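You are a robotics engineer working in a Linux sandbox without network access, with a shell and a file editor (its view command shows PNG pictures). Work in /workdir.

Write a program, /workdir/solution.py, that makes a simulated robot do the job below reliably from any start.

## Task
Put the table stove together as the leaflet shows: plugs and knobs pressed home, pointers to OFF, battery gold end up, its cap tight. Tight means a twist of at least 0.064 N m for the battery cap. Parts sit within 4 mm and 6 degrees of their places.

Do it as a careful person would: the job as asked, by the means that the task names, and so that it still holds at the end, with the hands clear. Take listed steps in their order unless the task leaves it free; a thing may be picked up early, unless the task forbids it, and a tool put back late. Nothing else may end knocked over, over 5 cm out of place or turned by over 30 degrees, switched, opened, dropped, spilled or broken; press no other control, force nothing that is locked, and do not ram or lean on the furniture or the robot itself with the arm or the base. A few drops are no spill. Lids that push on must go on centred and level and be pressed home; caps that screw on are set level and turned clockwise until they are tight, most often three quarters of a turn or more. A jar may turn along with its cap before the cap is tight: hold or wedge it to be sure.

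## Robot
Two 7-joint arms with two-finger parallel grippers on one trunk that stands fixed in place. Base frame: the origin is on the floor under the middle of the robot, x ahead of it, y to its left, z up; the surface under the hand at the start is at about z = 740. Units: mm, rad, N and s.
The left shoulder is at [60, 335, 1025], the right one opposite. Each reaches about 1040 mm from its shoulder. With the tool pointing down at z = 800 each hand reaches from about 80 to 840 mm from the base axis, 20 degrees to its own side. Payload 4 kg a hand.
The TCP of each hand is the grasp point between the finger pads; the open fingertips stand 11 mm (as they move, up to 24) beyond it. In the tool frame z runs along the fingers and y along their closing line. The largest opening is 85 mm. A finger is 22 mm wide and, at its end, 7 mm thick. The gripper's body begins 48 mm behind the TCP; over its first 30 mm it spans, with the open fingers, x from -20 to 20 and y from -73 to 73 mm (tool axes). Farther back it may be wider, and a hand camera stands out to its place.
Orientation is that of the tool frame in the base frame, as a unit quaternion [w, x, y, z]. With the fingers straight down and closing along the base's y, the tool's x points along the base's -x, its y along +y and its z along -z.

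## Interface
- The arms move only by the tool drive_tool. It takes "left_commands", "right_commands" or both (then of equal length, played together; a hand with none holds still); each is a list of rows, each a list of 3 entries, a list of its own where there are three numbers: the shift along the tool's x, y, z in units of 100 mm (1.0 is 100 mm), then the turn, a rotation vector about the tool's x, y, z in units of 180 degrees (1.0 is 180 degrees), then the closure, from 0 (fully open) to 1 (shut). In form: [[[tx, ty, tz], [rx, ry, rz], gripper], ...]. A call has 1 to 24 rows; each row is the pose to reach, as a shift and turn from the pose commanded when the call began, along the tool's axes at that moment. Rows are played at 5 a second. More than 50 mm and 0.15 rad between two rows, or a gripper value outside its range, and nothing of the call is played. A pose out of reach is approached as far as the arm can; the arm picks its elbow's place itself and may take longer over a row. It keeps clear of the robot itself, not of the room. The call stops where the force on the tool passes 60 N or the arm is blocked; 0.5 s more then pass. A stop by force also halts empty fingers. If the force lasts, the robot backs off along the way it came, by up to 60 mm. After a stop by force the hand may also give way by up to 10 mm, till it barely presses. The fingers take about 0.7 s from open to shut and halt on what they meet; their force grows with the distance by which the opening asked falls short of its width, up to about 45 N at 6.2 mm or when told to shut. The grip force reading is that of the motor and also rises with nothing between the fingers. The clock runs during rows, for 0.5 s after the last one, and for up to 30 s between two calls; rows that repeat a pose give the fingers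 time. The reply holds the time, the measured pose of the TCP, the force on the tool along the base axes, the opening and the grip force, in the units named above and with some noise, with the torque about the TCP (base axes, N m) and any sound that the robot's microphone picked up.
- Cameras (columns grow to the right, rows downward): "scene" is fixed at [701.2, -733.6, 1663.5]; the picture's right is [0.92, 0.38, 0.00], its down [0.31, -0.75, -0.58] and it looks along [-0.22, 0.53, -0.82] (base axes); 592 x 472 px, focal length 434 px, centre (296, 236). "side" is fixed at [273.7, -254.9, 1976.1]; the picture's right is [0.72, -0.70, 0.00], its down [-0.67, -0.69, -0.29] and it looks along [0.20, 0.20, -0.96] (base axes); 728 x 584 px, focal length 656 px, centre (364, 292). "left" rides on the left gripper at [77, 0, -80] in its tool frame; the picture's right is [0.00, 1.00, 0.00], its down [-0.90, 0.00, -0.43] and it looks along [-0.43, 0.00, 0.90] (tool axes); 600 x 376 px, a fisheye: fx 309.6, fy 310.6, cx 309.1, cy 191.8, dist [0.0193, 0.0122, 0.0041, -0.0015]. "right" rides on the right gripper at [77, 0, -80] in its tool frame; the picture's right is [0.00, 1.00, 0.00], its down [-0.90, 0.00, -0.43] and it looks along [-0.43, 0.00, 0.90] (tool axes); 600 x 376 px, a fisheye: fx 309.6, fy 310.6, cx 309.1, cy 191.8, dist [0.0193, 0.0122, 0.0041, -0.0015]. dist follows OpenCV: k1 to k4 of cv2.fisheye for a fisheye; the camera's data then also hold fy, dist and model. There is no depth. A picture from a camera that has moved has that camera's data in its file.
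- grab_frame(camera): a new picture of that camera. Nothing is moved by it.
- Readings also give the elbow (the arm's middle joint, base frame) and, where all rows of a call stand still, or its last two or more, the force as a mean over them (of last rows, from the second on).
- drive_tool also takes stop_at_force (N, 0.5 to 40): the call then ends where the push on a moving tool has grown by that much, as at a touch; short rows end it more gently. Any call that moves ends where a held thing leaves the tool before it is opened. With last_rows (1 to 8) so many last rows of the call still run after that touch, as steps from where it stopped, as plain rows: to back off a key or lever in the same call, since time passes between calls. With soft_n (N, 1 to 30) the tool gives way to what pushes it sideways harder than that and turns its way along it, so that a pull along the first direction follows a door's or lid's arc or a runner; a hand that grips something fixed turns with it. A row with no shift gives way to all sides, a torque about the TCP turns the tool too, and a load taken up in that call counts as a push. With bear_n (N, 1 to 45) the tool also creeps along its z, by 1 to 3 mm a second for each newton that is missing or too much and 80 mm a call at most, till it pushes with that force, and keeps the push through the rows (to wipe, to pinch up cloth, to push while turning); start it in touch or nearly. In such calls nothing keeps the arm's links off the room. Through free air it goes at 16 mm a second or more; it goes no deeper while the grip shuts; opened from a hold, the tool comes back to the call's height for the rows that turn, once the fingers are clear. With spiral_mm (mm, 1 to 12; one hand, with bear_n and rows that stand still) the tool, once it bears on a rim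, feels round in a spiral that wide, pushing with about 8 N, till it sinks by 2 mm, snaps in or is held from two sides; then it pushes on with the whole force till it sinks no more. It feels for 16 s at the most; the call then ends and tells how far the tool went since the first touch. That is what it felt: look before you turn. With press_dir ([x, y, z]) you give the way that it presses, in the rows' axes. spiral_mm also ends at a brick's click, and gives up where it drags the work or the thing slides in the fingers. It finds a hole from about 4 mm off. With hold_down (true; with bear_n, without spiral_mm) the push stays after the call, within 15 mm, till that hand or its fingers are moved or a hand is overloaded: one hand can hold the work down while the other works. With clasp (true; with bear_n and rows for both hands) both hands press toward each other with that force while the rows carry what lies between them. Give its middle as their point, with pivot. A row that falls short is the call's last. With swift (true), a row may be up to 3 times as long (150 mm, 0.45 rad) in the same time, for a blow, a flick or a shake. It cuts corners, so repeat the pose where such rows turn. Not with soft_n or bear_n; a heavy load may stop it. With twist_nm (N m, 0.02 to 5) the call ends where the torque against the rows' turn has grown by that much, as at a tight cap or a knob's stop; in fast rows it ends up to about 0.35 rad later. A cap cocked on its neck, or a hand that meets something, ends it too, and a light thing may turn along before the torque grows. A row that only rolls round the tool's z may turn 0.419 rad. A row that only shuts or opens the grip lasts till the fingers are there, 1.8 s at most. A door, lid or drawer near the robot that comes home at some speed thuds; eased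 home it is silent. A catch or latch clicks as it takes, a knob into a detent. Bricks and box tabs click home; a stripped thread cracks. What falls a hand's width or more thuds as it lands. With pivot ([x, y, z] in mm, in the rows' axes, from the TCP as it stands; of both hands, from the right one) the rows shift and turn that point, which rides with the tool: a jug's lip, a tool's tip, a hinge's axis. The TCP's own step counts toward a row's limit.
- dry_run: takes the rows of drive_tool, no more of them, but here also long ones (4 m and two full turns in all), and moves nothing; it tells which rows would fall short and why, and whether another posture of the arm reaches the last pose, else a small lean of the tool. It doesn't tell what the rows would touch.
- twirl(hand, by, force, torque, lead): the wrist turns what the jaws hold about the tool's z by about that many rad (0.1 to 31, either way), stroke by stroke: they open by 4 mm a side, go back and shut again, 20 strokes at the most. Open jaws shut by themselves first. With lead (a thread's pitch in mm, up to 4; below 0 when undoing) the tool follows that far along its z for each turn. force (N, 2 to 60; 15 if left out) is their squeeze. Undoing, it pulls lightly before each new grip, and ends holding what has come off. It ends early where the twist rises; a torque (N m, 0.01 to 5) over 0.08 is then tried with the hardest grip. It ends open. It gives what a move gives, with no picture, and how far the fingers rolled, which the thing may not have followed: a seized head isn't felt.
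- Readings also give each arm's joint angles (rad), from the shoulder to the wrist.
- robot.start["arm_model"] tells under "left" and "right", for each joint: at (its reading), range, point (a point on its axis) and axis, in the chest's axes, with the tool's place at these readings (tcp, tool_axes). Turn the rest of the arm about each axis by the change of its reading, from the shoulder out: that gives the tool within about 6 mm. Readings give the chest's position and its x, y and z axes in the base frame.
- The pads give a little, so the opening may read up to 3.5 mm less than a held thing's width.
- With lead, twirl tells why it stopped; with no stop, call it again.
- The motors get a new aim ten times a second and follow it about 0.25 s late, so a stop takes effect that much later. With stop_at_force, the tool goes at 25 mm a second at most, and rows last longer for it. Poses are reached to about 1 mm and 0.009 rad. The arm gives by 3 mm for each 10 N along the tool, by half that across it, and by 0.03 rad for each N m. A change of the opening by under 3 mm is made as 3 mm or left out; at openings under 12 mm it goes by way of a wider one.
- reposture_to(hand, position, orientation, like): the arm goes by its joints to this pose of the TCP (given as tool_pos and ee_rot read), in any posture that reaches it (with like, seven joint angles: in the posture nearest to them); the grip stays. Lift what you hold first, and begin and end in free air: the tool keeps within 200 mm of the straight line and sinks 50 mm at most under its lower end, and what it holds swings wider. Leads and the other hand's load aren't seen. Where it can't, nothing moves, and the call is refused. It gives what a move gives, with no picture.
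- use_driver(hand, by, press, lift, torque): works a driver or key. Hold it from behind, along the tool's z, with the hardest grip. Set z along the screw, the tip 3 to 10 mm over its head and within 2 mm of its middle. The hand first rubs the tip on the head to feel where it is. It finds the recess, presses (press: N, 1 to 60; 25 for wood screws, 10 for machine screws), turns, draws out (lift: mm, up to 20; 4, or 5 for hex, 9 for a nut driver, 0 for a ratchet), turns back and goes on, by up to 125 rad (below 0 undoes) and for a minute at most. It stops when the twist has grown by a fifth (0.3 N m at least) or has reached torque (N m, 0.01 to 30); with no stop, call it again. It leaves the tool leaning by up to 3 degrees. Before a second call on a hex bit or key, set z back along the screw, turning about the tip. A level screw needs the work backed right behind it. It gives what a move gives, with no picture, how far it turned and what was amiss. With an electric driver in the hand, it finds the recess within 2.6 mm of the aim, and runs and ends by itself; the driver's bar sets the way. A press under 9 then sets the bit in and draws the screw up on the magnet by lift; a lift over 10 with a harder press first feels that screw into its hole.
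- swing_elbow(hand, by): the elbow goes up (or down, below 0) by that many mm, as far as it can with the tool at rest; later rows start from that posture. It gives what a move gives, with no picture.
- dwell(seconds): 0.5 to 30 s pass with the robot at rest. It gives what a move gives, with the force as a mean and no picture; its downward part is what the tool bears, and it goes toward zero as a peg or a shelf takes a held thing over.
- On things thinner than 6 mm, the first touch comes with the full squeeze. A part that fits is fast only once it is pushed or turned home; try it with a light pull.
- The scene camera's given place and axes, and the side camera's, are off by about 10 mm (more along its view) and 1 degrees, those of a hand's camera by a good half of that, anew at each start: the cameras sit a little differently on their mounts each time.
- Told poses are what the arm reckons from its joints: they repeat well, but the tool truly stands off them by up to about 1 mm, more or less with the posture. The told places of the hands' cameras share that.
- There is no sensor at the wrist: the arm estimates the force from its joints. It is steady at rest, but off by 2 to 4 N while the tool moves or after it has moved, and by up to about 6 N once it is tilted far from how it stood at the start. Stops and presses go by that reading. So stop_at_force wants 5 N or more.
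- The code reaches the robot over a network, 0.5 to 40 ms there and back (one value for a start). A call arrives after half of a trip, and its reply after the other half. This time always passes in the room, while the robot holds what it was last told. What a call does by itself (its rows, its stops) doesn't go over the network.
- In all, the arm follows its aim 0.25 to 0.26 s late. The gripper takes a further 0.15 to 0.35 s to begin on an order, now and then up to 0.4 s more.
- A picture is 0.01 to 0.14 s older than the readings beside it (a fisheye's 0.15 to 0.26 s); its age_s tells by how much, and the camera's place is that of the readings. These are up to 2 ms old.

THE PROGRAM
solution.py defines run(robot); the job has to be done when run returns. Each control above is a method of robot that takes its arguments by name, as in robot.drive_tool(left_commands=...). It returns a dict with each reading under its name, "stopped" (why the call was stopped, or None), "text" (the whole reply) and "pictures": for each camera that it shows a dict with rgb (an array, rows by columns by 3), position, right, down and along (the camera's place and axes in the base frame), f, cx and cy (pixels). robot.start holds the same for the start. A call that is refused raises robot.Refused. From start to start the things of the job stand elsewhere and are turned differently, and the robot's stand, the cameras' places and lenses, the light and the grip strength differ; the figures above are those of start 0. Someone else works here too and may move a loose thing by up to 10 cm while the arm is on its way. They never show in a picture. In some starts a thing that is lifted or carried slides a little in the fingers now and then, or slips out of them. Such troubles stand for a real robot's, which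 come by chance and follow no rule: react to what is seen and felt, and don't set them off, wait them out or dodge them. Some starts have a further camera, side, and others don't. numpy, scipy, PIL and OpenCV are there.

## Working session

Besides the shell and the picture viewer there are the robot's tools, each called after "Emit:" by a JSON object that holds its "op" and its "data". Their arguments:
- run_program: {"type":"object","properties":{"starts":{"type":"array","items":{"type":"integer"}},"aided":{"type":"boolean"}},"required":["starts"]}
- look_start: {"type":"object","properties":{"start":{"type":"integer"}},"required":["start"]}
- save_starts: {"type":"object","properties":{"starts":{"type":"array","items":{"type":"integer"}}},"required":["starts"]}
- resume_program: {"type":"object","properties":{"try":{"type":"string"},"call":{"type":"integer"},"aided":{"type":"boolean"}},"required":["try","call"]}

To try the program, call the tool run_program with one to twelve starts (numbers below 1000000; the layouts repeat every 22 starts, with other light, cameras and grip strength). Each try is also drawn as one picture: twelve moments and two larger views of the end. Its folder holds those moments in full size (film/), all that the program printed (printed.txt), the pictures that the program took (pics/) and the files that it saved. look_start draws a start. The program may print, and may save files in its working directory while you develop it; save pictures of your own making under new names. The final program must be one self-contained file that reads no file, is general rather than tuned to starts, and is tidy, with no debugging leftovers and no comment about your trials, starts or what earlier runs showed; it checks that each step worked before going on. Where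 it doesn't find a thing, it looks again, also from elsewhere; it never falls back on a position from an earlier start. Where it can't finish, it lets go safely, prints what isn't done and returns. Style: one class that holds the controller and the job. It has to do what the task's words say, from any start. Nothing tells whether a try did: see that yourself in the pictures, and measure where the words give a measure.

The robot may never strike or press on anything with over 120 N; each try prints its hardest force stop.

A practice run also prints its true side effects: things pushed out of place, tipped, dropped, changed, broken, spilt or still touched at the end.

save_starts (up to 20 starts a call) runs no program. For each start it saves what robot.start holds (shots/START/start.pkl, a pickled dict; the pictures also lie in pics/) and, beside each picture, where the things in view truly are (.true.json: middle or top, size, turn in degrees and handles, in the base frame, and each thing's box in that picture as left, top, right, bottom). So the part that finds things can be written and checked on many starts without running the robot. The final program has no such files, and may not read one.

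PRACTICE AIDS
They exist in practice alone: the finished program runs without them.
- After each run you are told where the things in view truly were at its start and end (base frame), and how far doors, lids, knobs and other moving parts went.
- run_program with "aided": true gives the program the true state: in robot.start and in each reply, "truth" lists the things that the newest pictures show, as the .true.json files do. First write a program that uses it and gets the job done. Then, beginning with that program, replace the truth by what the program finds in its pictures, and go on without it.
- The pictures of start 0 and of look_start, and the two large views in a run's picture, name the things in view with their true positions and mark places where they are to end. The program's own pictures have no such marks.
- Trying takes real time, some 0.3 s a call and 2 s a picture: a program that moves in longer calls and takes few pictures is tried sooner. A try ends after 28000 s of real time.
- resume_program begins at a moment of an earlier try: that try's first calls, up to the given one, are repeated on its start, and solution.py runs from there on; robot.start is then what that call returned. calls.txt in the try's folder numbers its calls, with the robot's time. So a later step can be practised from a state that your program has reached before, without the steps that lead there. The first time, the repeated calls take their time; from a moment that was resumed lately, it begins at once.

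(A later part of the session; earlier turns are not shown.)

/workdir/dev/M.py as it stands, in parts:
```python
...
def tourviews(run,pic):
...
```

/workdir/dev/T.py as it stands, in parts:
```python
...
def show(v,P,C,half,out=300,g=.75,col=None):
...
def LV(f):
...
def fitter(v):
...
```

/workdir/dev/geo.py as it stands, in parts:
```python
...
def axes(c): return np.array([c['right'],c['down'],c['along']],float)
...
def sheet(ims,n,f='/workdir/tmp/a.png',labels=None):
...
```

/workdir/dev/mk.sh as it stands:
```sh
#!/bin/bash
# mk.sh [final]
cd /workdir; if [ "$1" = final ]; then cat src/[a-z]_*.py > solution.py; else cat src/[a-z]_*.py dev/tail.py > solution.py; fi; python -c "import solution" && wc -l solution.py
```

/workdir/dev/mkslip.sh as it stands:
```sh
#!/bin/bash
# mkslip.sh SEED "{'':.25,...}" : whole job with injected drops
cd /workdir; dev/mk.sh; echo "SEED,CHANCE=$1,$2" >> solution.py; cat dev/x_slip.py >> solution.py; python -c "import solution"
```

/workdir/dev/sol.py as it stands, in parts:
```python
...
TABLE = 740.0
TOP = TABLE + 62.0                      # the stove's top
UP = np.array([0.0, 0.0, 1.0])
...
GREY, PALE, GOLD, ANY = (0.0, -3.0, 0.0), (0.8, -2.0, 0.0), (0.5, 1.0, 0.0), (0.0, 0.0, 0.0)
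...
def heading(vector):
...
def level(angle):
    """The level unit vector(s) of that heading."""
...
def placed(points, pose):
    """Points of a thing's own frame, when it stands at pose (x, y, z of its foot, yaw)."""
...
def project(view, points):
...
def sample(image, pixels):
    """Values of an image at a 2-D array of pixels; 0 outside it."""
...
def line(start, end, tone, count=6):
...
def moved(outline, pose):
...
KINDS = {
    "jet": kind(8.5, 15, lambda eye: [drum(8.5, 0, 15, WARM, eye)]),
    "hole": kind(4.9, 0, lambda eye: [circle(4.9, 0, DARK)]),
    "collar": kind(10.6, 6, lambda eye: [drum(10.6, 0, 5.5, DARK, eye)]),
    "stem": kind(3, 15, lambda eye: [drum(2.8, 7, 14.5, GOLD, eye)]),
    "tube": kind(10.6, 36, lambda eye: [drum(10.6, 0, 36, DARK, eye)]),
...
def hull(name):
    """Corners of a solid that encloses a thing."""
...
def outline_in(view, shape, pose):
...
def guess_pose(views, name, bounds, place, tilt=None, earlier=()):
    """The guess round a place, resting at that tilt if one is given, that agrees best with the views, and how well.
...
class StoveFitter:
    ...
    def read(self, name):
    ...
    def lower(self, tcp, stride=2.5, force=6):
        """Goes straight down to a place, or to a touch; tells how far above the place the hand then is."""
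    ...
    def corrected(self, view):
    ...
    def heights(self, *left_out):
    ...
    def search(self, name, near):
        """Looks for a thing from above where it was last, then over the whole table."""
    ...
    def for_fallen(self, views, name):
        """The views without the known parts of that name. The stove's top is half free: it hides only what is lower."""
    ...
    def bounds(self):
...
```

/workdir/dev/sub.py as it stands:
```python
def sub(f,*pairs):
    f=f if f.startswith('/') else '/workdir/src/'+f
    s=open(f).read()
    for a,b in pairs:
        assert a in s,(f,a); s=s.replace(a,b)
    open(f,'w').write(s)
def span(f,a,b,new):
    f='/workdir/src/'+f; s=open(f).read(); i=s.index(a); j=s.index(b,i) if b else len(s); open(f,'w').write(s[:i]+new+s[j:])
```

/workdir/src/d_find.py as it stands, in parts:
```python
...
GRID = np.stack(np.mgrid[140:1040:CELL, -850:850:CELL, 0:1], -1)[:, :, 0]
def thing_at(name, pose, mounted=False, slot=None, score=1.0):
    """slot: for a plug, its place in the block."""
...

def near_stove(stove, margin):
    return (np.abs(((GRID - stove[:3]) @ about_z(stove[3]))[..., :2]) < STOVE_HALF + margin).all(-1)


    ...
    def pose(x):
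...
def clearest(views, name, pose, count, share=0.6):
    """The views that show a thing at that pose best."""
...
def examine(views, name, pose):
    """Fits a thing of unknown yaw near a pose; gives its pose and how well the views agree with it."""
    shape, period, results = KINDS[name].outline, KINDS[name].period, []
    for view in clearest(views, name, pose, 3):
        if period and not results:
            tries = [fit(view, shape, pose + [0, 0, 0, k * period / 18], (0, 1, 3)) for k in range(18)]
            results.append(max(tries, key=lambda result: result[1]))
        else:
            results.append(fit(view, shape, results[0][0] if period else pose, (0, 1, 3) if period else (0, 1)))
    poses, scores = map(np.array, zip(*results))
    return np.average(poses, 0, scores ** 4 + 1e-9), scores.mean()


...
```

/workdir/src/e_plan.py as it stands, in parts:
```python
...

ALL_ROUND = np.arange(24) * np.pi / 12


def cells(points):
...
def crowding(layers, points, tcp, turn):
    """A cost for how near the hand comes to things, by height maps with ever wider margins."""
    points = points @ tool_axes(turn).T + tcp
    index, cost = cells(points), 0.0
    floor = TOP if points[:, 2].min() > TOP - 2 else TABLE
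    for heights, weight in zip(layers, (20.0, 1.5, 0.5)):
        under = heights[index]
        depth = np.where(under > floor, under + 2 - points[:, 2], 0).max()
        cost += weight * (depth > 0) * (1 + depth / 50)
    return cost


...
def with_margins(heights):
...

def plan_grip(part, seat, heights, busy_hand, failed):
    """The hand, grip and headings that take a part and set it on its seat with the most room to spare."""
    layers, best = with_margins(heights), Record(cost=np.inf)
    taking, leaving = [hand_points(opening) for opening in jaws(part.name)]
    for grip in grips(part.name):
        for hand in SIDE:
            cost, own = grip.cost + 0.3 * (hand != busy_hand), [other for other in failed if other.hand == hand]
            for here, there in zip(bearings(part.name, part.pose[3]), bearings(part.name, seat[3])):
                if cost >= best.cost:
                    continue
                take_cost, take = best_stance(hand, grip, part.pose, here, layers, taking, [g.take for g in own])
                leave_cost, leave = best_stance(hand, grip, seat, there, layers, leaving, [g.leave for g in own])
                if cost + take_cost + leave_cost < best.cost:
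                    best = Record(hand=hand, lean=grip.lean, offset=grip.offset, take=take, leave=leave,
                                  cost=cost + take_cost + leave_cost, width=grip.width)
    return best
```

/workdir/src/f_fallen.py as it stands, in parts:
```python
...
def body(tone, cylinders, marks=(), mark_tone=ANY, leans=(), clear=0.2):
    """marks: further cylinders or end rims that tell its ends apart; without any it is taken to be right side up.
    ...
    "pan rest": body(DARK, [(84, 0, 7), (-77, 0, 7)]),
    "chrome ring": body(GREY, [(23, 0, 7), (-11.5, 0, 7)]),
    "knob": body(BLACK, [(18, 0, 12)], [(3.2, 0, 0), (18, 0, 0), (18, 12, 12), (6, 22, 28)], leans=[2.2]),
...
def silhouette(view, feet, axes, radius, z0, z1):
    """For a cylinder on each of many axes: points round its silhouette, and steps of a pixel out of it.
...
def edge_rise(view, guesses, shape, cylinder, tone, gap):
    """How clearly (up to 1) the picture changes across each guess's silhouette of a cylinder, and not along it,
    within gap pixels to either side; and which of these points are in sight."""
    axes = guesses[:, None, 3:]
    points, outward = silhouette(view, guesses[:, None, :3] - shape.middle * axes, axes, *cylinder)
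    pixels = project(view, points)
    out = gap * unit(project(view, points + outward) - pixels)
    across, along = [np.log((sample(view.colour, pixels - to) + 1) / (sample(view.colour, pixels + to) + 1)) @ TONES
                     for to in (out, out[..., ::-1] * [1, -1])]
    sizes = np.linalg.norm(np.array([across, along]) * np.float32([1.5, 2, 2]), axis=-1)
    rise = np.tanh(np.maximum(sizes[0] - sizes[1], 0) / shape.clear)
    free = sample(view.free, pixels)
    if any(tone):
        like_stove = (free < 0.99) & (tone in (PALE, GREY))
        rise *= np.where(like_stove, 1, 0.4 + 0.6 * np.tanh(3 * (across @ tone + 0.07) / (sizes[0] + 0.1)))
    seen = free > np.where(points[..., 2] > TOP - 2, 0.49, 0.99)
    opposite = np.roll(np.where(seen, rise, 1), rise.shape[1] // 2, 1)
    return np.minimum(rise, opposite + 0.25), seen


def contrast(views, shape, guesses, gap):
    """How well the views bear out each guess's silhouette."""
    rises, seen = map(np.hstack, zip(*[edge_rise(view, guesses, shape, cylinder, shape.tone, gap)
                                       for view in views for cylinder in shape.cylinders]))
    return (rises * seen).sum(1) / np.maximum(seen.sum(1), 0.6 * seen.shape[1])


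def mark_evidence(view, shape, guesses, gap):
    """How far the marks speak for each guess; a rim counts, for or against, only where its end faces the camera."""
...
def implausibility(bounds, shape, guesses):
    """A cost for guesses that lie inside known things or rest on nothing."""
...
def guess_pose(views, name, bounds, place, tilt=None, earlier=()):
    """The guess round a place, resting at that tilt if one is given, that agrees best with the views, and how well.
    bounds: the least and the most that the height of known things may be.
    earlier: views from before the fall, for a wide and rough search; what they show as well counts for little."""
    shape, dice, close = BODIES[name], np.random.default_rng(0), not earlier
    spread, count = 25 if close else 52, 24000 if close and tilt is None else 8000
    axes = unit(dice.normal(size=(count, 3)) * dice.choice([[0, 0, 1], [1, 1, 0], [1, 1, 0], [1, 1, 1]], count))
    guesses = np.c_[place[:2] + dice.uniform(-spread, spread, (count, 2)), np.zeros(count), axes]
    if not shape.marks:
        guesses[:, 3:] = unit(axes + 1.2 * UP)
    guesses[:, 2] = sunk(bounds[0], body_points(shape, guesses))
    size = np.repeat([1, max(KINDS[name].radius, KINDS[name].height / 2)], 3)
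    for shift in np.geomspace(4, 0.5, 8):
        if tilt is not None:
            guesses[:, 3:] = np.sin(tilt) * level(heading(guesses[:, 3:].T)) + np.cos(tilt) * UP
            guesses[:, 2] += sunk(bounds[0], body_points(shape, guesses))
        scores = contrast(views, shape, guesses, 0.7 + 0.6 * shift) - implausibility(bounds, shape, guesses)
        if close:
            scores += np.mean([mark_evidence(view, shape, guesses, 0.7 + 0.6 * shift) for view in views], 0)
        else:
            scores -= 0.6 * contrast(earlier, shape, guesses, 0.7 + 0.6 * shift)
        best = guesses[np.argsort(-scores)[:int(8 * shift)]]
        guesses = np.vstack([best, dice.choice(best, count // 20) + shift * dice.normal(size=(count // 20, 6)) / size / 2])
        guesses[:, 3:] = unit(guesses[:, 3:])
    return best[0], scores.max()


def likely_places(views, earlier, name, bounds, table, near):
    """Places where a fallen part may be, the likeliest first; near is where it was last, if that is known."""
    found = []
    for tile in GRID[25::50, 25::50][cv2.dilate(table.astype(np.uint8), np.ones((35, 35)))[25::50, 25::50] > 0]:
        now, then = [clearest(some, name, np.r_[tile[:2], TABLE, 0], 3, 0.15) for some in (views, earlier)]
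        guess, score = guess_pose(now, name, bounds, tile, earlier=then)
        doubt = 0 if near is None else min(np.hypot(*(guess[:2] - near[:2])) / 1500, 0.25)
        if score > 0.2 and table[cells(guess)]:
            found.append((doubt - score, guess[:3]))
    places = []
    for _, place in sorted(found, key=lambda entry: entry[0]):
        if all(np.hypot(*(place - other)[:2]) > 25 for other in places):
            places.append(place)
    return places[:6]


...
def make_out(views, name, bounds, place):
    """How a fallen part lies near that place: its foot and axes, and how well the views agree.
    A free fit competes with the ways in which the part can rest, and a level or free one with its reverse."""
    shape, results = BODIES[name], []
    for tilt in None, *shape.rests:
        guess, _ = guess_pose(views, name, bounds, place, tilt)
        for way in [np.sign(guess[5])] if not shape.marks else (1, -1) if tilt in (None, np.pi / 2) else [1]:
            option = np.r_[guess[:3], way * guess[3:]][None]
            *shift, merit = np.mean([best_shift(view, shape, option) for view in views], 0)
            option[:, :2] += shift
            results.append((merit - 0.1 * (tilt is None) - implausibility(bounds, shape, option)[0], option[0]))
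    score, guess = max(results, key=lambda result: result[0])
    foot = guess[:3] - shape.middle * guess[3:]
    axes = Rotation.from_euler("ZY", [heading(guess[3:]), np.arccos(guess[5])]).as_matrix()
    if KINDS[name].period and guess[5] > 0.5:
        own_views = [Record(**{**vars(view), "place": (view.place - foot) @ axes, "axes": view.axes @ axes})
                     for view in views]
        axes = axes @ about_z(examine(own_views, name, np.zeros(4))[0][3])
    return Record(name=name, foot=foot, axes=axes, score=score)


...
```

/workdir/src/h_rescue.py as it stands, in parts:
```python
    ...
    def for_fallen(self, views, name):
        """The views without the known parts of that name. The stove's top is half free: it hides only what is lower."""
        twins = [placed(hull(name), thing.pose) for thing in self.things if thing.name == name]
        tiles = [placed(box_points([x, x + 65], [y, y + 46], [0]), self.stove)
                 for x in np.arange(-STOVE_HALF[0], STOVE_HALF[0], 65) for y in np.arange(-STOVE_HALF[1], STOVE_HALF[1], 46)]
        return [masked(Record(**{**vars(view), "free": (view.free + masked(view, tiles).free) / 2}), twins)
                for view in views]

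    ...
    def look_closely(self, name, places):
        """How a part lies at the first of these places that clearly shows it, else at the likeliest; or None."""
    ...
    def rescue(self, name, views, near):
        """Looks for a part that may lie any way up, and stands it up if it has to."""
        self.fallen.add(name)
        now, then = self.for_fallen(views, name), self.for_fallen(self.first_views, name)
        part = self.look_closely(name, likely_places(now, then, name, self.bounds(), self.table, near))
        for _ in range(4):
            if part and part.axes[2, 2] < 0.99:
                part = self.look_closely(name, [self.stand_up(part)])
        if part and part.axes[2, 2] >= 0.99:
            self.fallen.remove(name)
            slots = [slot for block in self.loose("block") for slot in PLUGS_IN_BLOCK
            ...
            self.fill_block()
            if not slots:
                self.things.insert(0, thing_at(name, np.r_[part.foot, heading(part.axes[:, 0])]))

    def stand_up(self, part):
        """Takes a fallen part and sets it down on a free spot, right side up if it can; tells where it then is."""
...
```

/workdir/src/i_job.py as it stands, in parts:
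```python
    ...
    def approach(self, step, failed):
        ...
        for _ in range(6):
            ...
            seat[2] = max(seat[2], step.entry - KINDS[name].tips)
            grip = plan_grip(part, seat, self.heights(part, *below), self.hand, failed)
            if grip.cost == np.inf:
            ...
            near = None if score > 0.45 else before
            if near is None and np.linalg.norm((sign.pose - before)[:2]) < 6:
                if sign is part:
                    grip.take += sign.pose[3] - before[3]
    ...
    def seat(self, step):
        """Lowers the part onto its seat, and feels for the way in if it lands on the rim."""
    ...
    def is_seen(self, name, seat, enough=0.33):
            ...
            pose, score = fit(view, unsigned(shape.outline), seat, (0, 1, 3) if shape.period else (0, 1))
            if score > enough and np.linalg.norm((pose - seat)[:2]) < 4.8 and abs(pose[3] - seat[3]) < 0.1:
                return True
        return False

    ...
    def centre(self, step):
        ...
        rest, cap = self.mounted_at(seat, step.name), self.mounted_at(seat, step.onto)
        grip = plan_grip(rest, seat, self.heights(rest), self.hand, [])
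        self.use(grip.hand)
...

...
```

View /workdir/tmp/a.png

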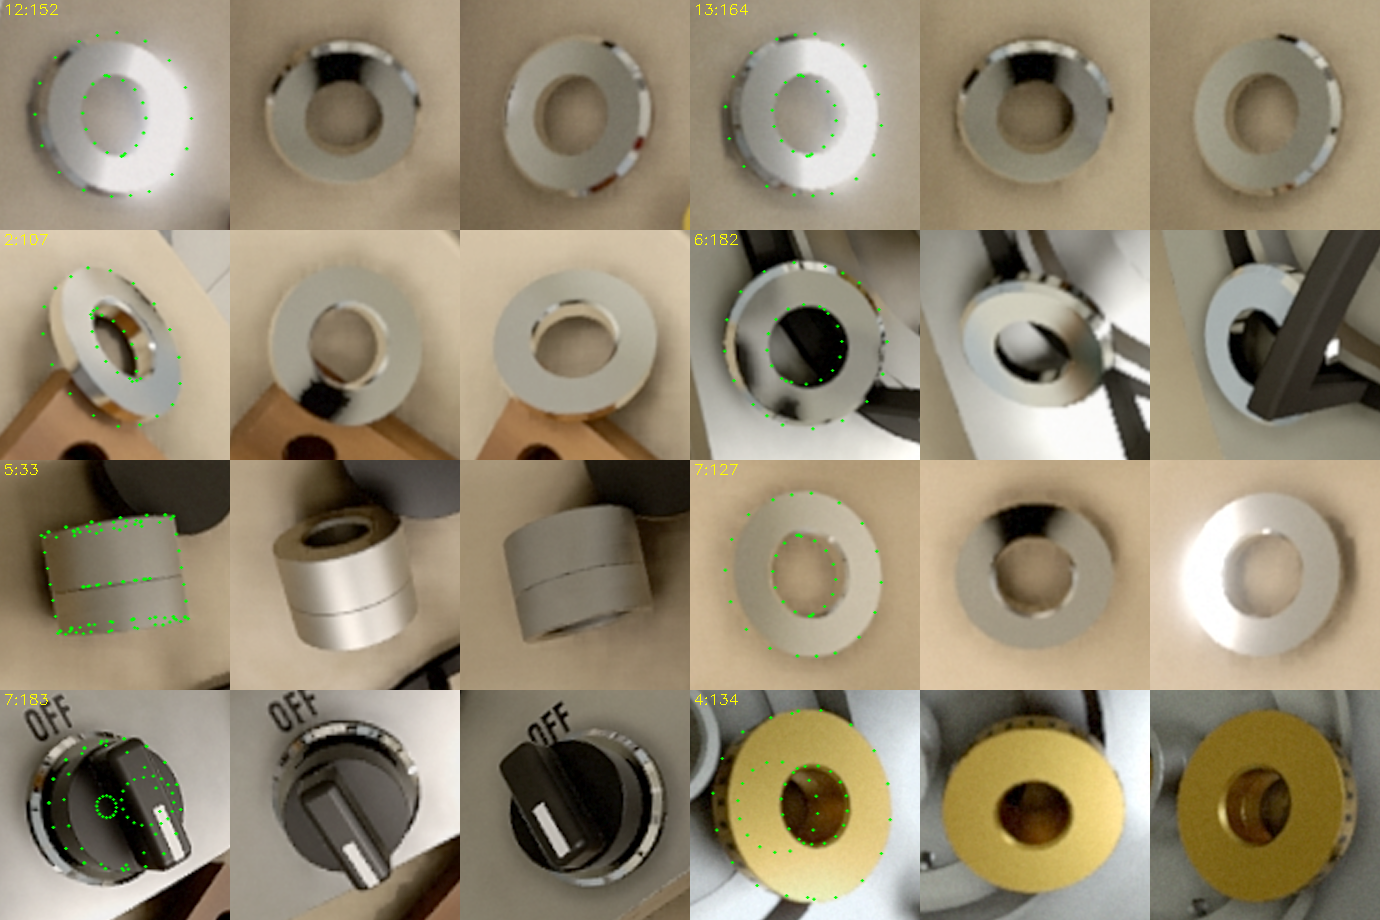

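```bash
cd /workdir/dev; cat > q2.py <<'E'
from sub import *
sub('f_fallen.py',("""        like_stove = (free < 0.99) & (tone in (PALE, GREY))
        rise *= np.where(like_stove, 1, 0.4 + 0.6 * np.tanh(3 * (across @ tone + 0.07) / (sizes[0] + 0.1)))
""","""        slack = {GREY: 0.5, PALE: np.where(free < 0.99, 2, 0.07)}.get(tone, 0.07)     # steel mirrors other tones
        rise *= 0.4 + 0.6 * np.tanh(3 * (across @ tone + slack) / (sizes[0] + 0.1))
"""),('body(GREY, [(23, 0, 7), (-11.5, 0, 7)]),','body(GREY, [(22, 1, 6), (-11.5, 0, 7)], [(21, 7, 7), (11.5, 7, 7), (23, 0, 0), (11.5, 0, 0)]),'))
E
python q2.py
sed -n '/pic 163/,/pic 169/p' ../runs/027_start7/log.txt | sed 's/q7 [-0-9.]* //; s/stopped in row.*: //' | cut -c1-170 | grep -v "^ \[\|held_off"; grep "< approach small head" ../runs/027_start4/log.txt | cut -c90-200
```

```text
1160.0   pic 163 right look_closely-knob
1160.0   = make_out {knob [421.76 147.45 802.  ] [[-0.77 -0.64  0.  ] [ 0.64 -0.77  0.  ] [ 0.    0.    1.  ]] 0.95}
1160.0 < look_closely knob {knob [421.76 147.45 802.  ] [[-0.77 -0.64  0.  ]
1160.0 < recover knob False
1160.0 > approach knob
1170.9     . r 20  [453.7, 121.3, 896.2] F [-0.8, 0.2, 1.1] w 29.9  
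1170.9   pic 164 right approach-knob
1170.9   fit approach-knob [422.94 146.84 802.     2.8 ] d [ 1.18 -0.61  0.    0.35] score 0.63
1172.7     . r 6  [423.5, 146.8, 896.4] F [-0.2, -0.8, -1.2] w 29.9  
1175.0     . r 9 {'stop_at_force': 8} [423.1, 146.5, 858.5] F [-0.8, -0.1, 1.4] w 26.0  
1176.0     . r 2  [423.1, 146.5, 858.6] F [-0.7, -0.1, 1.5] w 26.0  
1176.0   pic 165 right approach-knob
1176.0   fit approach-knob [422.35 147.14 802.     2.8 ] d [-0.59  0.3   0.    0.  ] score 0.47
1176.0 < approach knob ({knob [422.94 146.84 802.     2.8 ] False  1.00} {right (0 0.00) [ 0.   0.  38.7] 2.80 0.00 0.31 12})
1176.0 > take knob
1177.5     . r 5 {'stop_at_force': 8} [423.0, 146.7, 839.8] F [-1.8, -0.8, 1.2] w 26.0  
1179.1     . r 2  [423.0, 146.7, 840.0] F [-1.8, -0.7, 1.5] w 12.1  
1180.6     . r 5  [422.9, 146.5, 863.8] F [0.3, -0.7, -1.2] w 12.1  
1180.6 > seat knob
1180.6 > aim knob
1185.9     . r 24  [402.5, 55.1, 919.0] F [-1.2, 1.2, -0.2] w 12.1  
1187.5     . r 5  [399.4, 46.4, 918.6] F [-0.6, 0.5, 0.1] w 12.1  
1187.5   pic 166 right aim-knob
1187.5   fit aim-knob [440.87  44.54 802.     0.  ] d [-1.74 -1.62  0.    0.  ] score 0.71
1187.5 < aim knob ([440.26  44.54 846.91] [0. 0. 0.])
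1189.7     . r 8  [440.0, 43.9, 864.6] F [-1.8, -1.1, -0.4] w 12.1  
1192.0     . r 11 {'stop_at_force': 6} [440.4, 45.1, 848.8] F [-0.2, -0.3, 2.0] w 12.1 STOP the force on the tool changed by as much as was asked 
1193.3     . r 2  [440.4, 45.1, 848.7] F [-0.5, -0.4, 1.1] w 20.7  
1194.7     . r 4  [440.5, 44.7, 874.2] F [-0.4, 0.2, -1.7] w 20.7  
1194.7 > press knob
1196.6     . r 5  [440.5, 44.7, 874.1] F [-0.5, 0.2, -1.7] w 0.0  
1198.5     . r 10 {'stop_at_force': 6} [440.6, 44.7, 862.6] F [-0.5, -0.5, 1.2] w 0.0 STOP the force on the tool changed by as much as was asked 
1199.7     . r 3  [440.5, 44.6, 862.5] F [-0.4, -0.2, 6.0] w 0.0  
1200.8     . r 3  [440.7, 44.8, 862.5] F [-1.3, -0.9, 11.1] w 0.0  
1201.9     . r 3  [440.9, 44.9, 862.4] F [-1.4, -0.8, 16.0] w 0.0  
1203.1     . r 3  [441.0, 44.8, 862.3] F [-1.9, -1.0, 20.1] w 0.0  
1204.2     . r 3  [440.7, 44.4, 862.1] F [-2.0, -0.4, 24.3] w 0.0  
1205.3     . r 3  [440.4, 44.5, 861.4] F [-1.1, -1.2, 27.6] w 0.0  heard: snap
1206.7     . r 4  [441.1, 44.8, 862.3] F [-0.4, -0.2, -0.3] w 0.0  
1208.0     . r 2  [441.1, 44.8, 862.3] F [-0.5, -0.4, -0.5] w 16.0  
1209.1     . r 3  [440.9, 44.4, 887.4] F [0.9, 0.1, -2.6] w 16.0  
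1209.1 > is_seen knob
1211.1     . r 7  [397.1, 44.8, 906.9] F [0.4, 0.0, 0.5] w 16.0  
1211.1   pic 167 right is_seen-knob
1211.1   fit is_seen-knob [440.86  45.06 809.    -0.13] d [-0.01  0.52  0.   -0.13] score 0.61
1214.3     . r 13  [425.0, 3.1, 907.3] F [-2.3, 1.4, 0.1] w 16.0  
1214.3   pic 168 right is_seen-knob
1214.3   fit is_seen-knob [439.96  45.69 809.     0.13] d [-0.91  1.15  0.    0.13] score 0.51
1214.3 < is_seen knob False
1214.3 > recover knob
1215.3     . r 2  [425.4, 3.7, 912.2] F [-0.7, -0.8, -0.5] w 16.0  
1219.0     . r 16  [380.0, -480.3, 1040.4] F [-0.2, 0.4, -1.6] w 85.2  
1219.0   pic 169 right recover-knob
{right (0.10 0.00) [-1.38  0.   30.21] 0.52 0.52 1.58 54})
t (0 0.00) [ 0.    0.   30.31] 5.50 5.50 0.51 54})
ht (0 0.00) [ 0.    0.   30.31] 5.50 0.00 0.60 54})
t (0 0.00) [ 0.    0.   30.31] 4.97 6.02 0.56 54})
ht (0 0.00) [ 0.    0.   30.31] 1.83 5.76 0.62 54})
ht (0 0.00) [ 0.    0.   30.31] 4.97 2.36 0.99 54})
ht (0 0.00) [ 0.    0.   30.31] 2.36 2.88 1.29 54})
```

```bash
cd /workdir/dev; cat > q.py <<'E'
from F import *
ims=[]
for n,p in (161,[421.8,147.5,802,2.45]),(162,[421.8,147.5,802,2.45]),(163,[421.8,147.5,802,2.45]),(164,[422.94,146.84,802,2.8]),(167,[440.86,45.06,809,-.13]),(168,[440,45.7,809,.13]):
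    v=LV(glob.glob('/workdir/runs/027_start7/v%d*'%n)[0]); p=np.array(p); ims.append(show(v,moved(outline_in(v,knob_outline,p),p),p[:3]+14*UP,32,230))
sheet(ims,6)
E
python q.py; sed -n '/pic 136/,/pic 137/p' ../runs/027_start4/log.txt | sed 's/q7 [-0-9.]* //; s/stopped in row.*: //' | cut -c1-150 | head -7; grep -A1 "> take small head" ../runs/027_start4/log.txt | grep STOP | cut -c1-90
```

```text
1032.1   pic 136 left approach-smallhead
1032.1   fit approach-smallhead [489.47 -90.17 803.     0.  ] d [-0.07 -0.24  0.    0.  ] score 0.88
1032.1 < approach small head ({small head [489.54 -89.93 803.     0.  ] False  1.00} {left (0 0.00) [ 0.    0.   30.31] 5.50 5.50 0.51 54})
1032.1 > take small head
1033.4     . l 5 {'stop_at_force': 8} [490.4, -90.8, 846.7] F [0.9, -1.0, 1.5] w 68.0 STOP the force on the tool changed by as much as was asked 
1033.4 !! take small head RuntimeError('the fingers met something 13 mm above their place on the small head')
1033.4 > recover small head
1033.4     . l 5 {'stop_at_force': 8} [490.4, -90.8, 846.7] F [0.9, -1.0, 1.5] w 68.0 q7 0
1135.9     . r 5 {'stop_at_force': 8} [489.8, -90.3, 846.4] F [-0.8, -0.8, 2.0] w 68.0 q7 
1237.8     . l 5 {'stop_at_force': 8} [490.3, -90.7, 845.9] F [0.0, -1.6, 2.7] w 68.4 q7 0
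1341.0     . r 5 {'stop_at_force': 8} [491.0, -90.7, 846.2] F [-0.6, -0.6, 2.7] w 68.4 q7 
1450.6     . r 5 {'stop_at_force': 8} [490.8, -89.9, 846.1] F [-1.5, 0.6, 2.5] w 68.4 q7 -
1566.7     . r 5 {'stop_at_force': 8} [490.9, -90.7, 845.8] F [-2.3, 1.4, 2.6] w 68.4 q7 2
```

View /workdir/tmp/a.png

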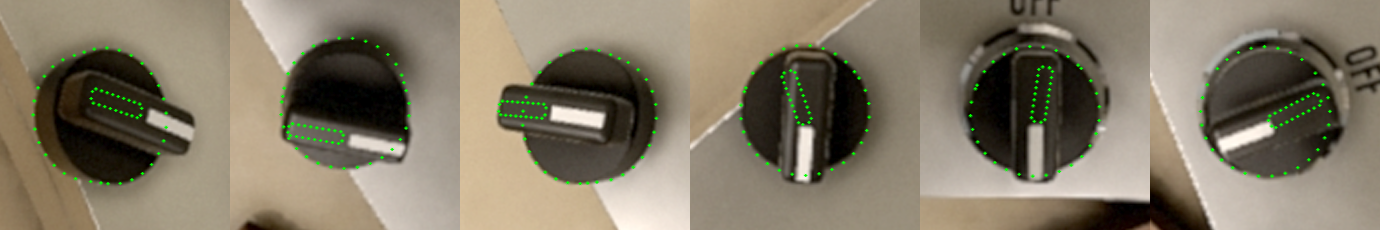

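```bash
cd /workdir/dev; cat > q2.py <<'E'
from sub import *
sub('d_find.py',("""def near_stove(""",'''def faces_right_way(view, name, pose):
    """A knob's bar looks much alike from both ends: the half with the pointer is the lighter one."""
    bar = np.array([line([4 * way, 0, 28], [12 * way, 0, 28], ANY)[:, :3] for way in (1, -1)])
    return name != "knob" or np.diff(sample(view.colour, project(view, placed(bar, pose))).mean((1, 2)))[0] < 0


def near_stove('''),
("results.append(max(tries, key=lambda result: result[1]))","results.append(max(tries, key=lambda result: result[1] * faces_right_way(view, name, result[0])))"))
sub('i_job.py',("""            grip = plan_grip(part, seat, self.heights(part, *below), self.hand, failed)""","""            grip = plan_grip(part, seat, [self.heights(part), self.heights(part, *below)], self.hand, failed)"""),
("""            if near is None and np.linalg.norm((sign.pose - before)[:2]) < 6:
""","""            if not faces_right_way(view, name, sign.pose):
                sign.pose[3] += np.pi
            elif near is None and np.linalg.norm((sign.pose - before) * [1, 1, 0, 25]) < 6:
"""),
("""            if score > enough and np.linalg.norm((pose - seat)[:2]) < 4.8 and abs(pose[3] - seat[3]) < 0.1:
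""","""            in_place = np.linalg.norm((pose - seat)[:2]) < 4.8 and abs(pose[3] - seat[3]) < 0.1
            if score > enough and in_place and faces_right_way(view, name, pose):
"""),("plan_grip(rest, seat, self.heights(rest), self.hand, [])","plan_grip(rest, seat, [self.heights(rest)], self.hand)"))
sub('e_plan.py',("def plan_grip(part, seat, heights, busy_hand, failed):","def plan_grip(part, seat, heights, busy_hand, failed=()):"),
("""with the most room to spare.\"\"\"
    layers, best = with_margins(heights), Record(cost=np.inf)""","""with the most room to spare.
    heights: a height map for both places, or one for each.\"\"\"
    layers, best = [with_margins(each) for each in heights], Record(cost=np.inf)"""),
("here, layers, taking","here, layers[0], taking"),("there, layers, leaving","there, layers[-1], leaving"))
sub('f_fallen.py',("return Record(name=name, foot=foot, axes=axes, score=score)","return Record(name=name, foot=foot, axes=axes, pose=np.r_[foot, heading(axes[:, 0])], upright=guess[5] > 0.99, score=score)"))
sub('h_rescue.py',("""            if part and part.axes[2, 2] < 0.99:
                part = self.look_closely(name, [self.stand_up(part)])
        if part and part.axes[2, 2] >= 0.99:
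""","""            if not part or part.upright and plan_grip(part, part.pose, [self.heights()], self.hand).cost < BLOCKED:
                break
            part = self.look_closely(name, [self.stand_up(part)])
        if part and part.upright:
"""),("thing_at(name, np.r_[part.foot, heading(part.axes[:, 0])])","thing_at(name, part.pose)"),
("and stands it up if it has to.","and stands it up in the open if it has to."))
sub('e_plan.py',("ALL_ROUND = np.arange(24) * np.pi / 12\n","ALL_ROUND = np.arange(24) * np.pi / 12\nBLOCKED = 20.0                          # the cost of a pose in which the hand would touch something\n"),("(20.0, 1.5, 0.5)","(BLOCKED, 1.5, 0.5)"))
E
python q2.py
cat > q.py <<'E'
from F import *
# pointer contrast in all logged knob views
out={}
for r in sorted(glob.glob('/workdir/runs/02[2567]_start*')):
    L=open(r+'/log.txt').read().split('\n')
    for i,l in enumerate(L):
        m=re.search(r'pic (\d+) \w+ (approach|is_seen)-knob',l); k=re.search(r'fit \S+ \[(.*?)\] d \[(.*?)\] score (\S+)',L[i+1]) if m else None
        if k:
            v=LV(glob.glob(r+'/v%03d*'%int(m[1]))[0]); p=np.array(k[1].split(),float)
            bar=np.array([line([4*w,0,28],[12*w,0,28],ANY)[:,:3] for w in (1,-1)]); a,b=sample(v.colour,project(v,placed(bar,p))).mean((1,2))
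            if v.tcp[2]-p[2]>70: out.setdefault(m[2],[]).append((round(float(a/b),2),r[-11:],m[1],k[3],float(k[2].split()[3])))
for k,o in out.items(): o.sort(); print(k,len(o),o[:7],o[len(o)//2]); print(' yaw',sorted(abs(x[4]) for x in o)[-8:],'score',sorted(x[3] for x in o)[:8])
E
python q.py
```

```text
approach 78 [(1.13, '/027_start7', '164', '0.63', 0.35), (1.39, '025_start53', '91', '0.77', 0.02), (1.47, '/027_start9', '161', '0.89', 0.0), (1.66, '025_start57', '77', '0.90', -0.02), (1.81, '026_start18', '214', '0.89', -0.04), (1.85, '022_start40', '77', '0.87', -0.03), (1.94, '022_start44', '76', '0.89', 0.02)] (4.96, '022_start41', '73', '0.80', 0.01)
 yaw [0.06, 0.06, 0.07, 0.07, 0.09, 0.09, 0.1, 0.35] score ['0.63', '0.76', '0.77', '0.78', '0.78', '0.80', '0.80', '0.81']
is_seen 46 [(0.17, '/027_start7', '168', '0.51', 0.13), (0.18, '/027_start7', '167', '0.61', -0.13), (2.79, '026_start17', '177', '0.70', -0.01), (3.23, '/027_start8', '133', '0.69', -0.01), (3.3, '025_start52', '148', '0.73', -0.02), (3.34, '025_start56', '76', '0.72', -0.0), (3.58, '025_start46', '109', '0.71', -0.0)] (4.71, '025_start60', '79', '0.83', 0.0)
 yaw [0.03, 0.03, 0.03, 0.03, 0.03, 0.04, 0.13, 0.13] score ['0.51', '0.61', '0.65', '0.65', '0.66', '0.66', '0.66', '0.66']
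```

```bash
cd /workdir/dev; OMP_NUM_THREADS=1 timeout 570 python t21.py "chrome ring" 0
```

```text
0 
   026/17:118(367,0,747)t180 s0.80 026/17:121(583,33,828)t90 s0.38 026/17:124(560,212,857)t0 s0.32 026/17:127(639,-5,831)t90 s0.44 026/17:130(385,-114,762)t90 s0.20 026/17:133(483,-11,822)t122 s0.36 026/17:161(578,277,829)t90 s0.38 026/17:167(613,278,831)t90 s0.41 027/12:152(310,-74,740)t0 s0.97 027/12:155(452,-95,825)t90 s0.41 027/12:158(511,-145,830)t90 s0.39 027/12:161(529,242,819)t61 s0.37 027/12:164(599,-59,824)t90 s0.40 027/12:183(447,-46,823)t120 s0.37 027/12:186(538,238,821)t60 s0.42 027/12:189(485,-136,830)t90 s0.34 027/12:210(540,238,821)t60 s0.44 027/12:212(876,753,762)t89 s0.16 027/12:215(524,94,830)t90 s0.29 027/12:221(597,178,830)t90 s0.38 027/12:224(813,-642,762)t90 s0.13 027/13:158(492,-151,824)t89 s0.36 027/13:161(453,-98,830)t113 s0.37 027/13:164(304,-121,740)t0 s1.12 027/13:167(488,111,827)t89 s0.34 027/13:170(597,-37,831)t90 s0.37 027/13:189(499,-139,825)t89 s0.41 027/13:192(502,106,825)t90 s0.45 027/13:195(448,-54,829)t116 s0.40 027/13:198(503,232,828)t66 s0.36 027/13:201(586,-27,828)t90 s0.35 027/13:225(593,-94,830)t90 s0.46 027/13:228(591,175,825)t90 s0.38 027/13:231(449,174,830)t90 s0.37 027/2:98(504,242,829)t90 s0.42 027/2:101(650,-10,831)t90 s0.45 027/2:104(576,51,825)t89 s0.42 027/2:107(311,36,756)t150 s0.87 027/2:110(503,-45,830)t120 s0.41 027/2:113(595,298,831)t90 s0.41 027/2:135(649,-13,824)t90 s0.47 027/2:141(414,802,762)t89 s0.23 027/2:144(634,231,827)t90 s0.34 027/2:147(376,802,762)t89 s0.13 027/2:162(644,242,830)t90 s0.30 027/6:176(577,234,827)t90 s0.34 027/6:179(570,93,831)t90 s0.34 027/6:182(534,247,810)t24 s0.78 027/6:185(650,-70,824)t90 s0.41 027/6:188(581,-145,831)t89 s0.36 027/6:191(506,151,827)t59 s0.39 027/6:209(568,92,831)t90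 s0.34 027/6:212(561,-147,831)t90 s0.37 027/6:218(656,-79,824)t89 s0.49 027/6:221(634,181,825)t90 s0.39 027/6:239(570,94,830)t90 s0.34 027/6:242(504,-95,829)t119 s0.41 027/6:251(656,-60,824)t90 s0.41 027/7:121(589,-54,827)t61 s0.35 027/7:124(603,-181,830)t90 s0.35 027/7:127(424,-295,747)t179 s0.85 027/7:130(573,55,828)t55 s0.42 027/7:133(506,-148,830)t90 s0.50 027/7:136(578,-194,829)t110 s0.37
```

```bash
cd /workdir/dev; cat > q2.py <<'E'
from sub import *
span('d_find.py',"    bar = np.array([line([4 * way","\n\ndef near_stove",'''    ways = level(np.r_[0, np.pi + np.linspace(-0.45, 0.45, 5)])
    bar = placed(ways[:, None] * np.arange(4, 12)[:, None] + KINDS["knob"].height * UP, pose)
    return name != "knob" or sample(view.colour, project(view, bar)).mean((1, 2)).argmax() == 0
''')
E
python q2.py; cat > t22.py <<'E'
# coarse benchmark: true score/best false on table/best false on stove
from M import *
from multiprocessing import Pool
C=[('027_start2',98,'chrome ring',313,36),('027_start6',176,'chrome ring',534,249),('027_start13',158,'chrome ring',304,-121),('027_start7',121,'chrome ring',424,-295),('026_start17',118,'chrome ring',367,0),('027_start12',152,'chrome ring',310,-75),('026_start16',136,'battery cap',772,-193),('026_start3',57,'spark plug',482,53),('026_start15',125,'small cap',571,-162),('026_start0',86,'simmer cap',551,158)]
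def one(c):
    run,pic,name,x,y=c; V=tourviews(run,pic-2); me=fitter(V[-1]); me.ground=me.ground.astype(float); me.table=V[-1].state['table']
    E=me.for_fallen([me.corrected(v) for v in G(run,'survey-')],name); V=me.for_fallen(V,name); b=me.bounds(); out=[]
    for tile in GRID[25::50,25::50][me.table[25::50,25::50]]:
        if abs(tile[1]-me.stove[1])>380 or tile[0]>800: continue
        now,then=[clearest(s,name,np.r_[tile[:2],TABLE,0],3,.15) for s in (V,E)]; g,s=sol.guess_pose(now,name,b,tile,earlier=then); out.append((s,0 if np.hypot(g[0]-x,g[1]-y)<26 else 1+(g[2]>TOP)))
    return '%s:%d %s %.2f/%.2f/%.2f'%(run[9:],pic,name[-4:],*[max([s for s,t in out if t==k]+[0]) for k in range(3)])
for a in sys.argv[1:]:
    exec(a,vars(sol)); print(a,' | '.join(Pool(2).map(one,[c for c in C if c[2]==getattr(sol,'ONLY',c[2])])))
E
OMP_NUM_THREADS=1 python t22.py 0 "ONLY='chrome ring';BODIES[ONLY].tone=(0,-3.01,0)" "BODIES[ONLY].cylinders=[(21.5,3.5,3.5),(-11.5,3.5,3.5)]"  "BODIES[ONLY].tone=GREY"
```

```text
0 2:98 ring 0.53/0.37/0.75 | 6:176 ring 0.52/0.42/0.70 | 13:158 ring 0.40/0.49/0.67 | 7:121 ring 0.65/0.40/0.65 | 17:118 ring 0.71/0.33/0.61 | 12:152 ring 0.65/0.49/0.65 | 16:136  cap 0.00/0.37/0.50 | 3:57 plug 0.79/0.42/0.57 | 15:125  cap 0.69/0.35/0.46 | 0:86  cap 0.68/0.39/0.47
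ONLY='chrome ring';BODIES[ONLY].tone=(0,-3.01,0) 2:98 ring 0.58/0.28/0.48 | 6:176 ring 0.49/0.33/0.42 | 13:158 ring 0.39/0.45/0.52 | 7:121 ring 0.65/0.31/0.45 | 17:118 ring 0.70/0.30/0.40 | 12:152 ring 0.67/0.36/0.48
BODIES[ONLY].cylinders=[(21.5,3.5,3.5),(-11.5,3.5,3.5)] 2:98 ring 0.66/0.41/0.47 | 6:176 ring 0.55/0.32/0.50 | 13:158 ring 0.40/0.42/0.50 | 7:121 ring 0.68/0.46/0.46 | 17:118 ring 0.70/0.34/0.46 | 12:152 ring 0.68/0.28/0.48
BODIES[ONLY].tone=GREY 2:98 ring 0.73/0.78/0.90 | 6:176 ring 0.56/0.51/0.90 | 13:158 ring 0.39/0.65/0.77 | 7:121 ring 0.68/0.72/0.86 | 17:118 ring 0.71/0.61/0.74 | 12:152 ring 0.66/0.56/0.79
```

```bash
cd /workdir/dev; cat > q2.py <<'E'
from sub import *
sub('f_fallen.py',("""        slack = {GREY: 0.5, PALE: np.where(free < 0.99, 2, 0.07)}.get(tone, 0.07)     # steel mirrors other tones
""","""        slack = 0.07 + 2 * (free < 0.99) * (tone == PALE)       # the stove's top can shine paler than a pale part
"""),
('''def contrast(views, shape, guesses, gap):
    """How well the views bear out each guess's silhouette."""
    rises, seen = map(np.hstack, zip(*[edge_rise(view, guesses, shape, cylinder, shape.tone, gap)
''','''def contrast(views, shape, guesses, gap, close=True):
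    """How well the views bear out each guess's silhouette. Seen close, steel may mirror any tone."""
    tone = ANY if close and shape.tone == GREY else shape.tone
    rises, seen = map(np.hstack, zip(*[edge_rise(view, guesses, shape, cylinder, tone, gap)
'''),
("""        scores = contrast(views, shape, guesses, 0.7 + 0.6 * shift) - implausibility(bounds, shape, guesses)
        if close:
            scores += np.mean([mark_evidence(view, shape, guesses, 0.7 + 0.6 * shift) for view in views], 0)
        else:
            scores -= 0.6 * contrast(earlier, shape, guesses, 0.7 + 0.6 * shift)
""","""        gap = 0.7 + 0.6 * shift
        scores = contrast(views, shape, guesses, gap, close) - implausibility(bounds, shape, guesses)
        if close:
            scores += np.mean([mark_evidence(view, shape, guesses, gap) for view in views], 0)
        else:
            scores -= 0.6 * contrast(earlier, shape, guesses, gap, close)
"""),
("found.append((doubt - score, guess[:3]))","found.append((doubt + 0.1 * (guess[2] > TOP) - score, guess[:3]))"))
sub('h_rescue.py',('''        """The views without the known parts of that name. The stove's top is half free: it hides only what is lower."""
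        twins = [placed(hull(name), thing.pose) for thing in self.things if thing.name == name]
''','''        """The views without known parts that could be taken for this one.
        The stove's top is half free: it hides only what is lower."""
        twins = [placed(hull(thing.name), thing.pose) for thing in self.things
                 if thing.name == name or not thing.mounted and abs(KINDS[thing.name].radius - KINDS[name].radius) < 3]
'''))
E
python q2.py; OMP_NUM_THREADS=1 timeout 570 python t21.py "throat" 0
```

```text
/workdir/dev/t21.py:7: RuntimeWarning: invalid value encountered in arccos
  r=sol.make_out(V,name,me.bounds(),g[:3]); return '%s:%d(%d,%d,%d)t%d s%.2f'%(run.replace('_start','/'),p,*r.foot,np.degrees(np.arccos(r.axes[2,2])),r.score)
multiprocessing.pool.RemoteTraceback: 
"""
Traceback (most recent call last):
  File "/workdir/dev/t21.py", line 7, in one
    r=sol.make_out(V,name,me.bounds(),g[:3]); return '%s:%d(%d,%d,%d)t%d s%.2f'%(run.replace('_start','/'),p,*r.foot,np.degrees(np.arccos(r.axes[2,2])),r.score)
                                                     ~~~~~~~~~~~~~~~~~~~~~~~~~~^~~~~~~~~~~~~~~~~~~~~~~~~~~~~~~~~~~~~~~~~~~~~~~~~~~~~~~~~~~~~~~~~~~~~~~~~~~~~~~~~
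ValueError: cannot convert float NaN to integer
"""

The above exception was the direct cause of the following exception:

Traceback (most recent call last):
  File "/workdir/dev/t21.py", line 14, in <module>
    exec(a,vars(sol)); print(a,'\n  ',' '.join(Pool(2).map(one,C)))
                                               ~~~~~~~~~~~^^^^^^^
ValueError: cannot convert float NaN to integer
```

```bash
cd /workdir/dev; sed -i 's/np.arccos(r.axes\[2,2\])/np.arccos(np.clip(r.axes[2,2],-1,1))/' t21.py; OMP_NUM_THREADS=1 timeout 570 python t21.py "throat" 0 | tr ' ' '\n' | paste -sd' ' | sed 's/ s/_s/g' | tr ' ' '\n' | grep -v "_s1\.\|_s0.9" | paste -sd' '
```

```text
0     023/2:135(764,-182,773)t90_s0.13 023/6:86(704,-94,773)t90_s0.29 024/10:46(282,147,775)t180_s0.21 024/11:97(287,-149,765)t90_s0.17 024/11:100(288,66,775)t167_s0.15 024/14:124(329,-118,765)t90_s0.16 024/7:66(727,-66,768)t180_s0.35 024/7:69(713,88,758)t89_s0.19 024/7:72(271,-613,758)t90_s0.12 024/7:75(868,-205,785)t79_s0.26 024/7:78(765,215,758)t90_s0.18 024/7:81(226,74,758)t90_s0.04 025/51:35(641,-84,802)t0_s0.84 025/51:38(893,698,758)t90_s0.29 025/51:41(367,306,765)t89_s0.19 025/51:44(711,205,758)t92_s0.21 025/51:47(776,204,758)t90_s0.24 025/52:29(836,406,758)t90_s0.84 025/52:32(648,454,770)t127_s0.16 025/52:35(908,-272,758)t90_s0.21 025/52:38(350,-66,775)t180_s0.16 025/52:41(733,127,772)t180_s0.11 025/52:44(368,217,751)t27_s0.36 027/14:35(519,-101,802)t0_s0.88 027/5:33(645,-287,758)t89_s0.79 027/5:36(296,-113,775)t179_s0.12 027/5:39(699,-137,781)t90_s0.33 027/5:43(389,-146,820)t90_s0.23 027/5:45(796,763,758)t90_s0.16 027/5:67(283,178,775)t180_s0.17 027/5:70(528,181,821)t90_s0.16 027/5:72(553,746,758)t90_s0.27 027/5:87(290,-92,775)t180_s0.15 027/5:94(772,-648,758)t89_s0.25 027/6:29(525,170,802)t0_s0.88
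```

```bash
cd /workdir; cp -r src bak/src_028; dev/mkslip.sh 3 "{'':.2,'spark plug':.25,'chrome ring':.6,'knob':.4,'battery cap':.5,'battery':.4}"
```

```text
1769 solution.py
```

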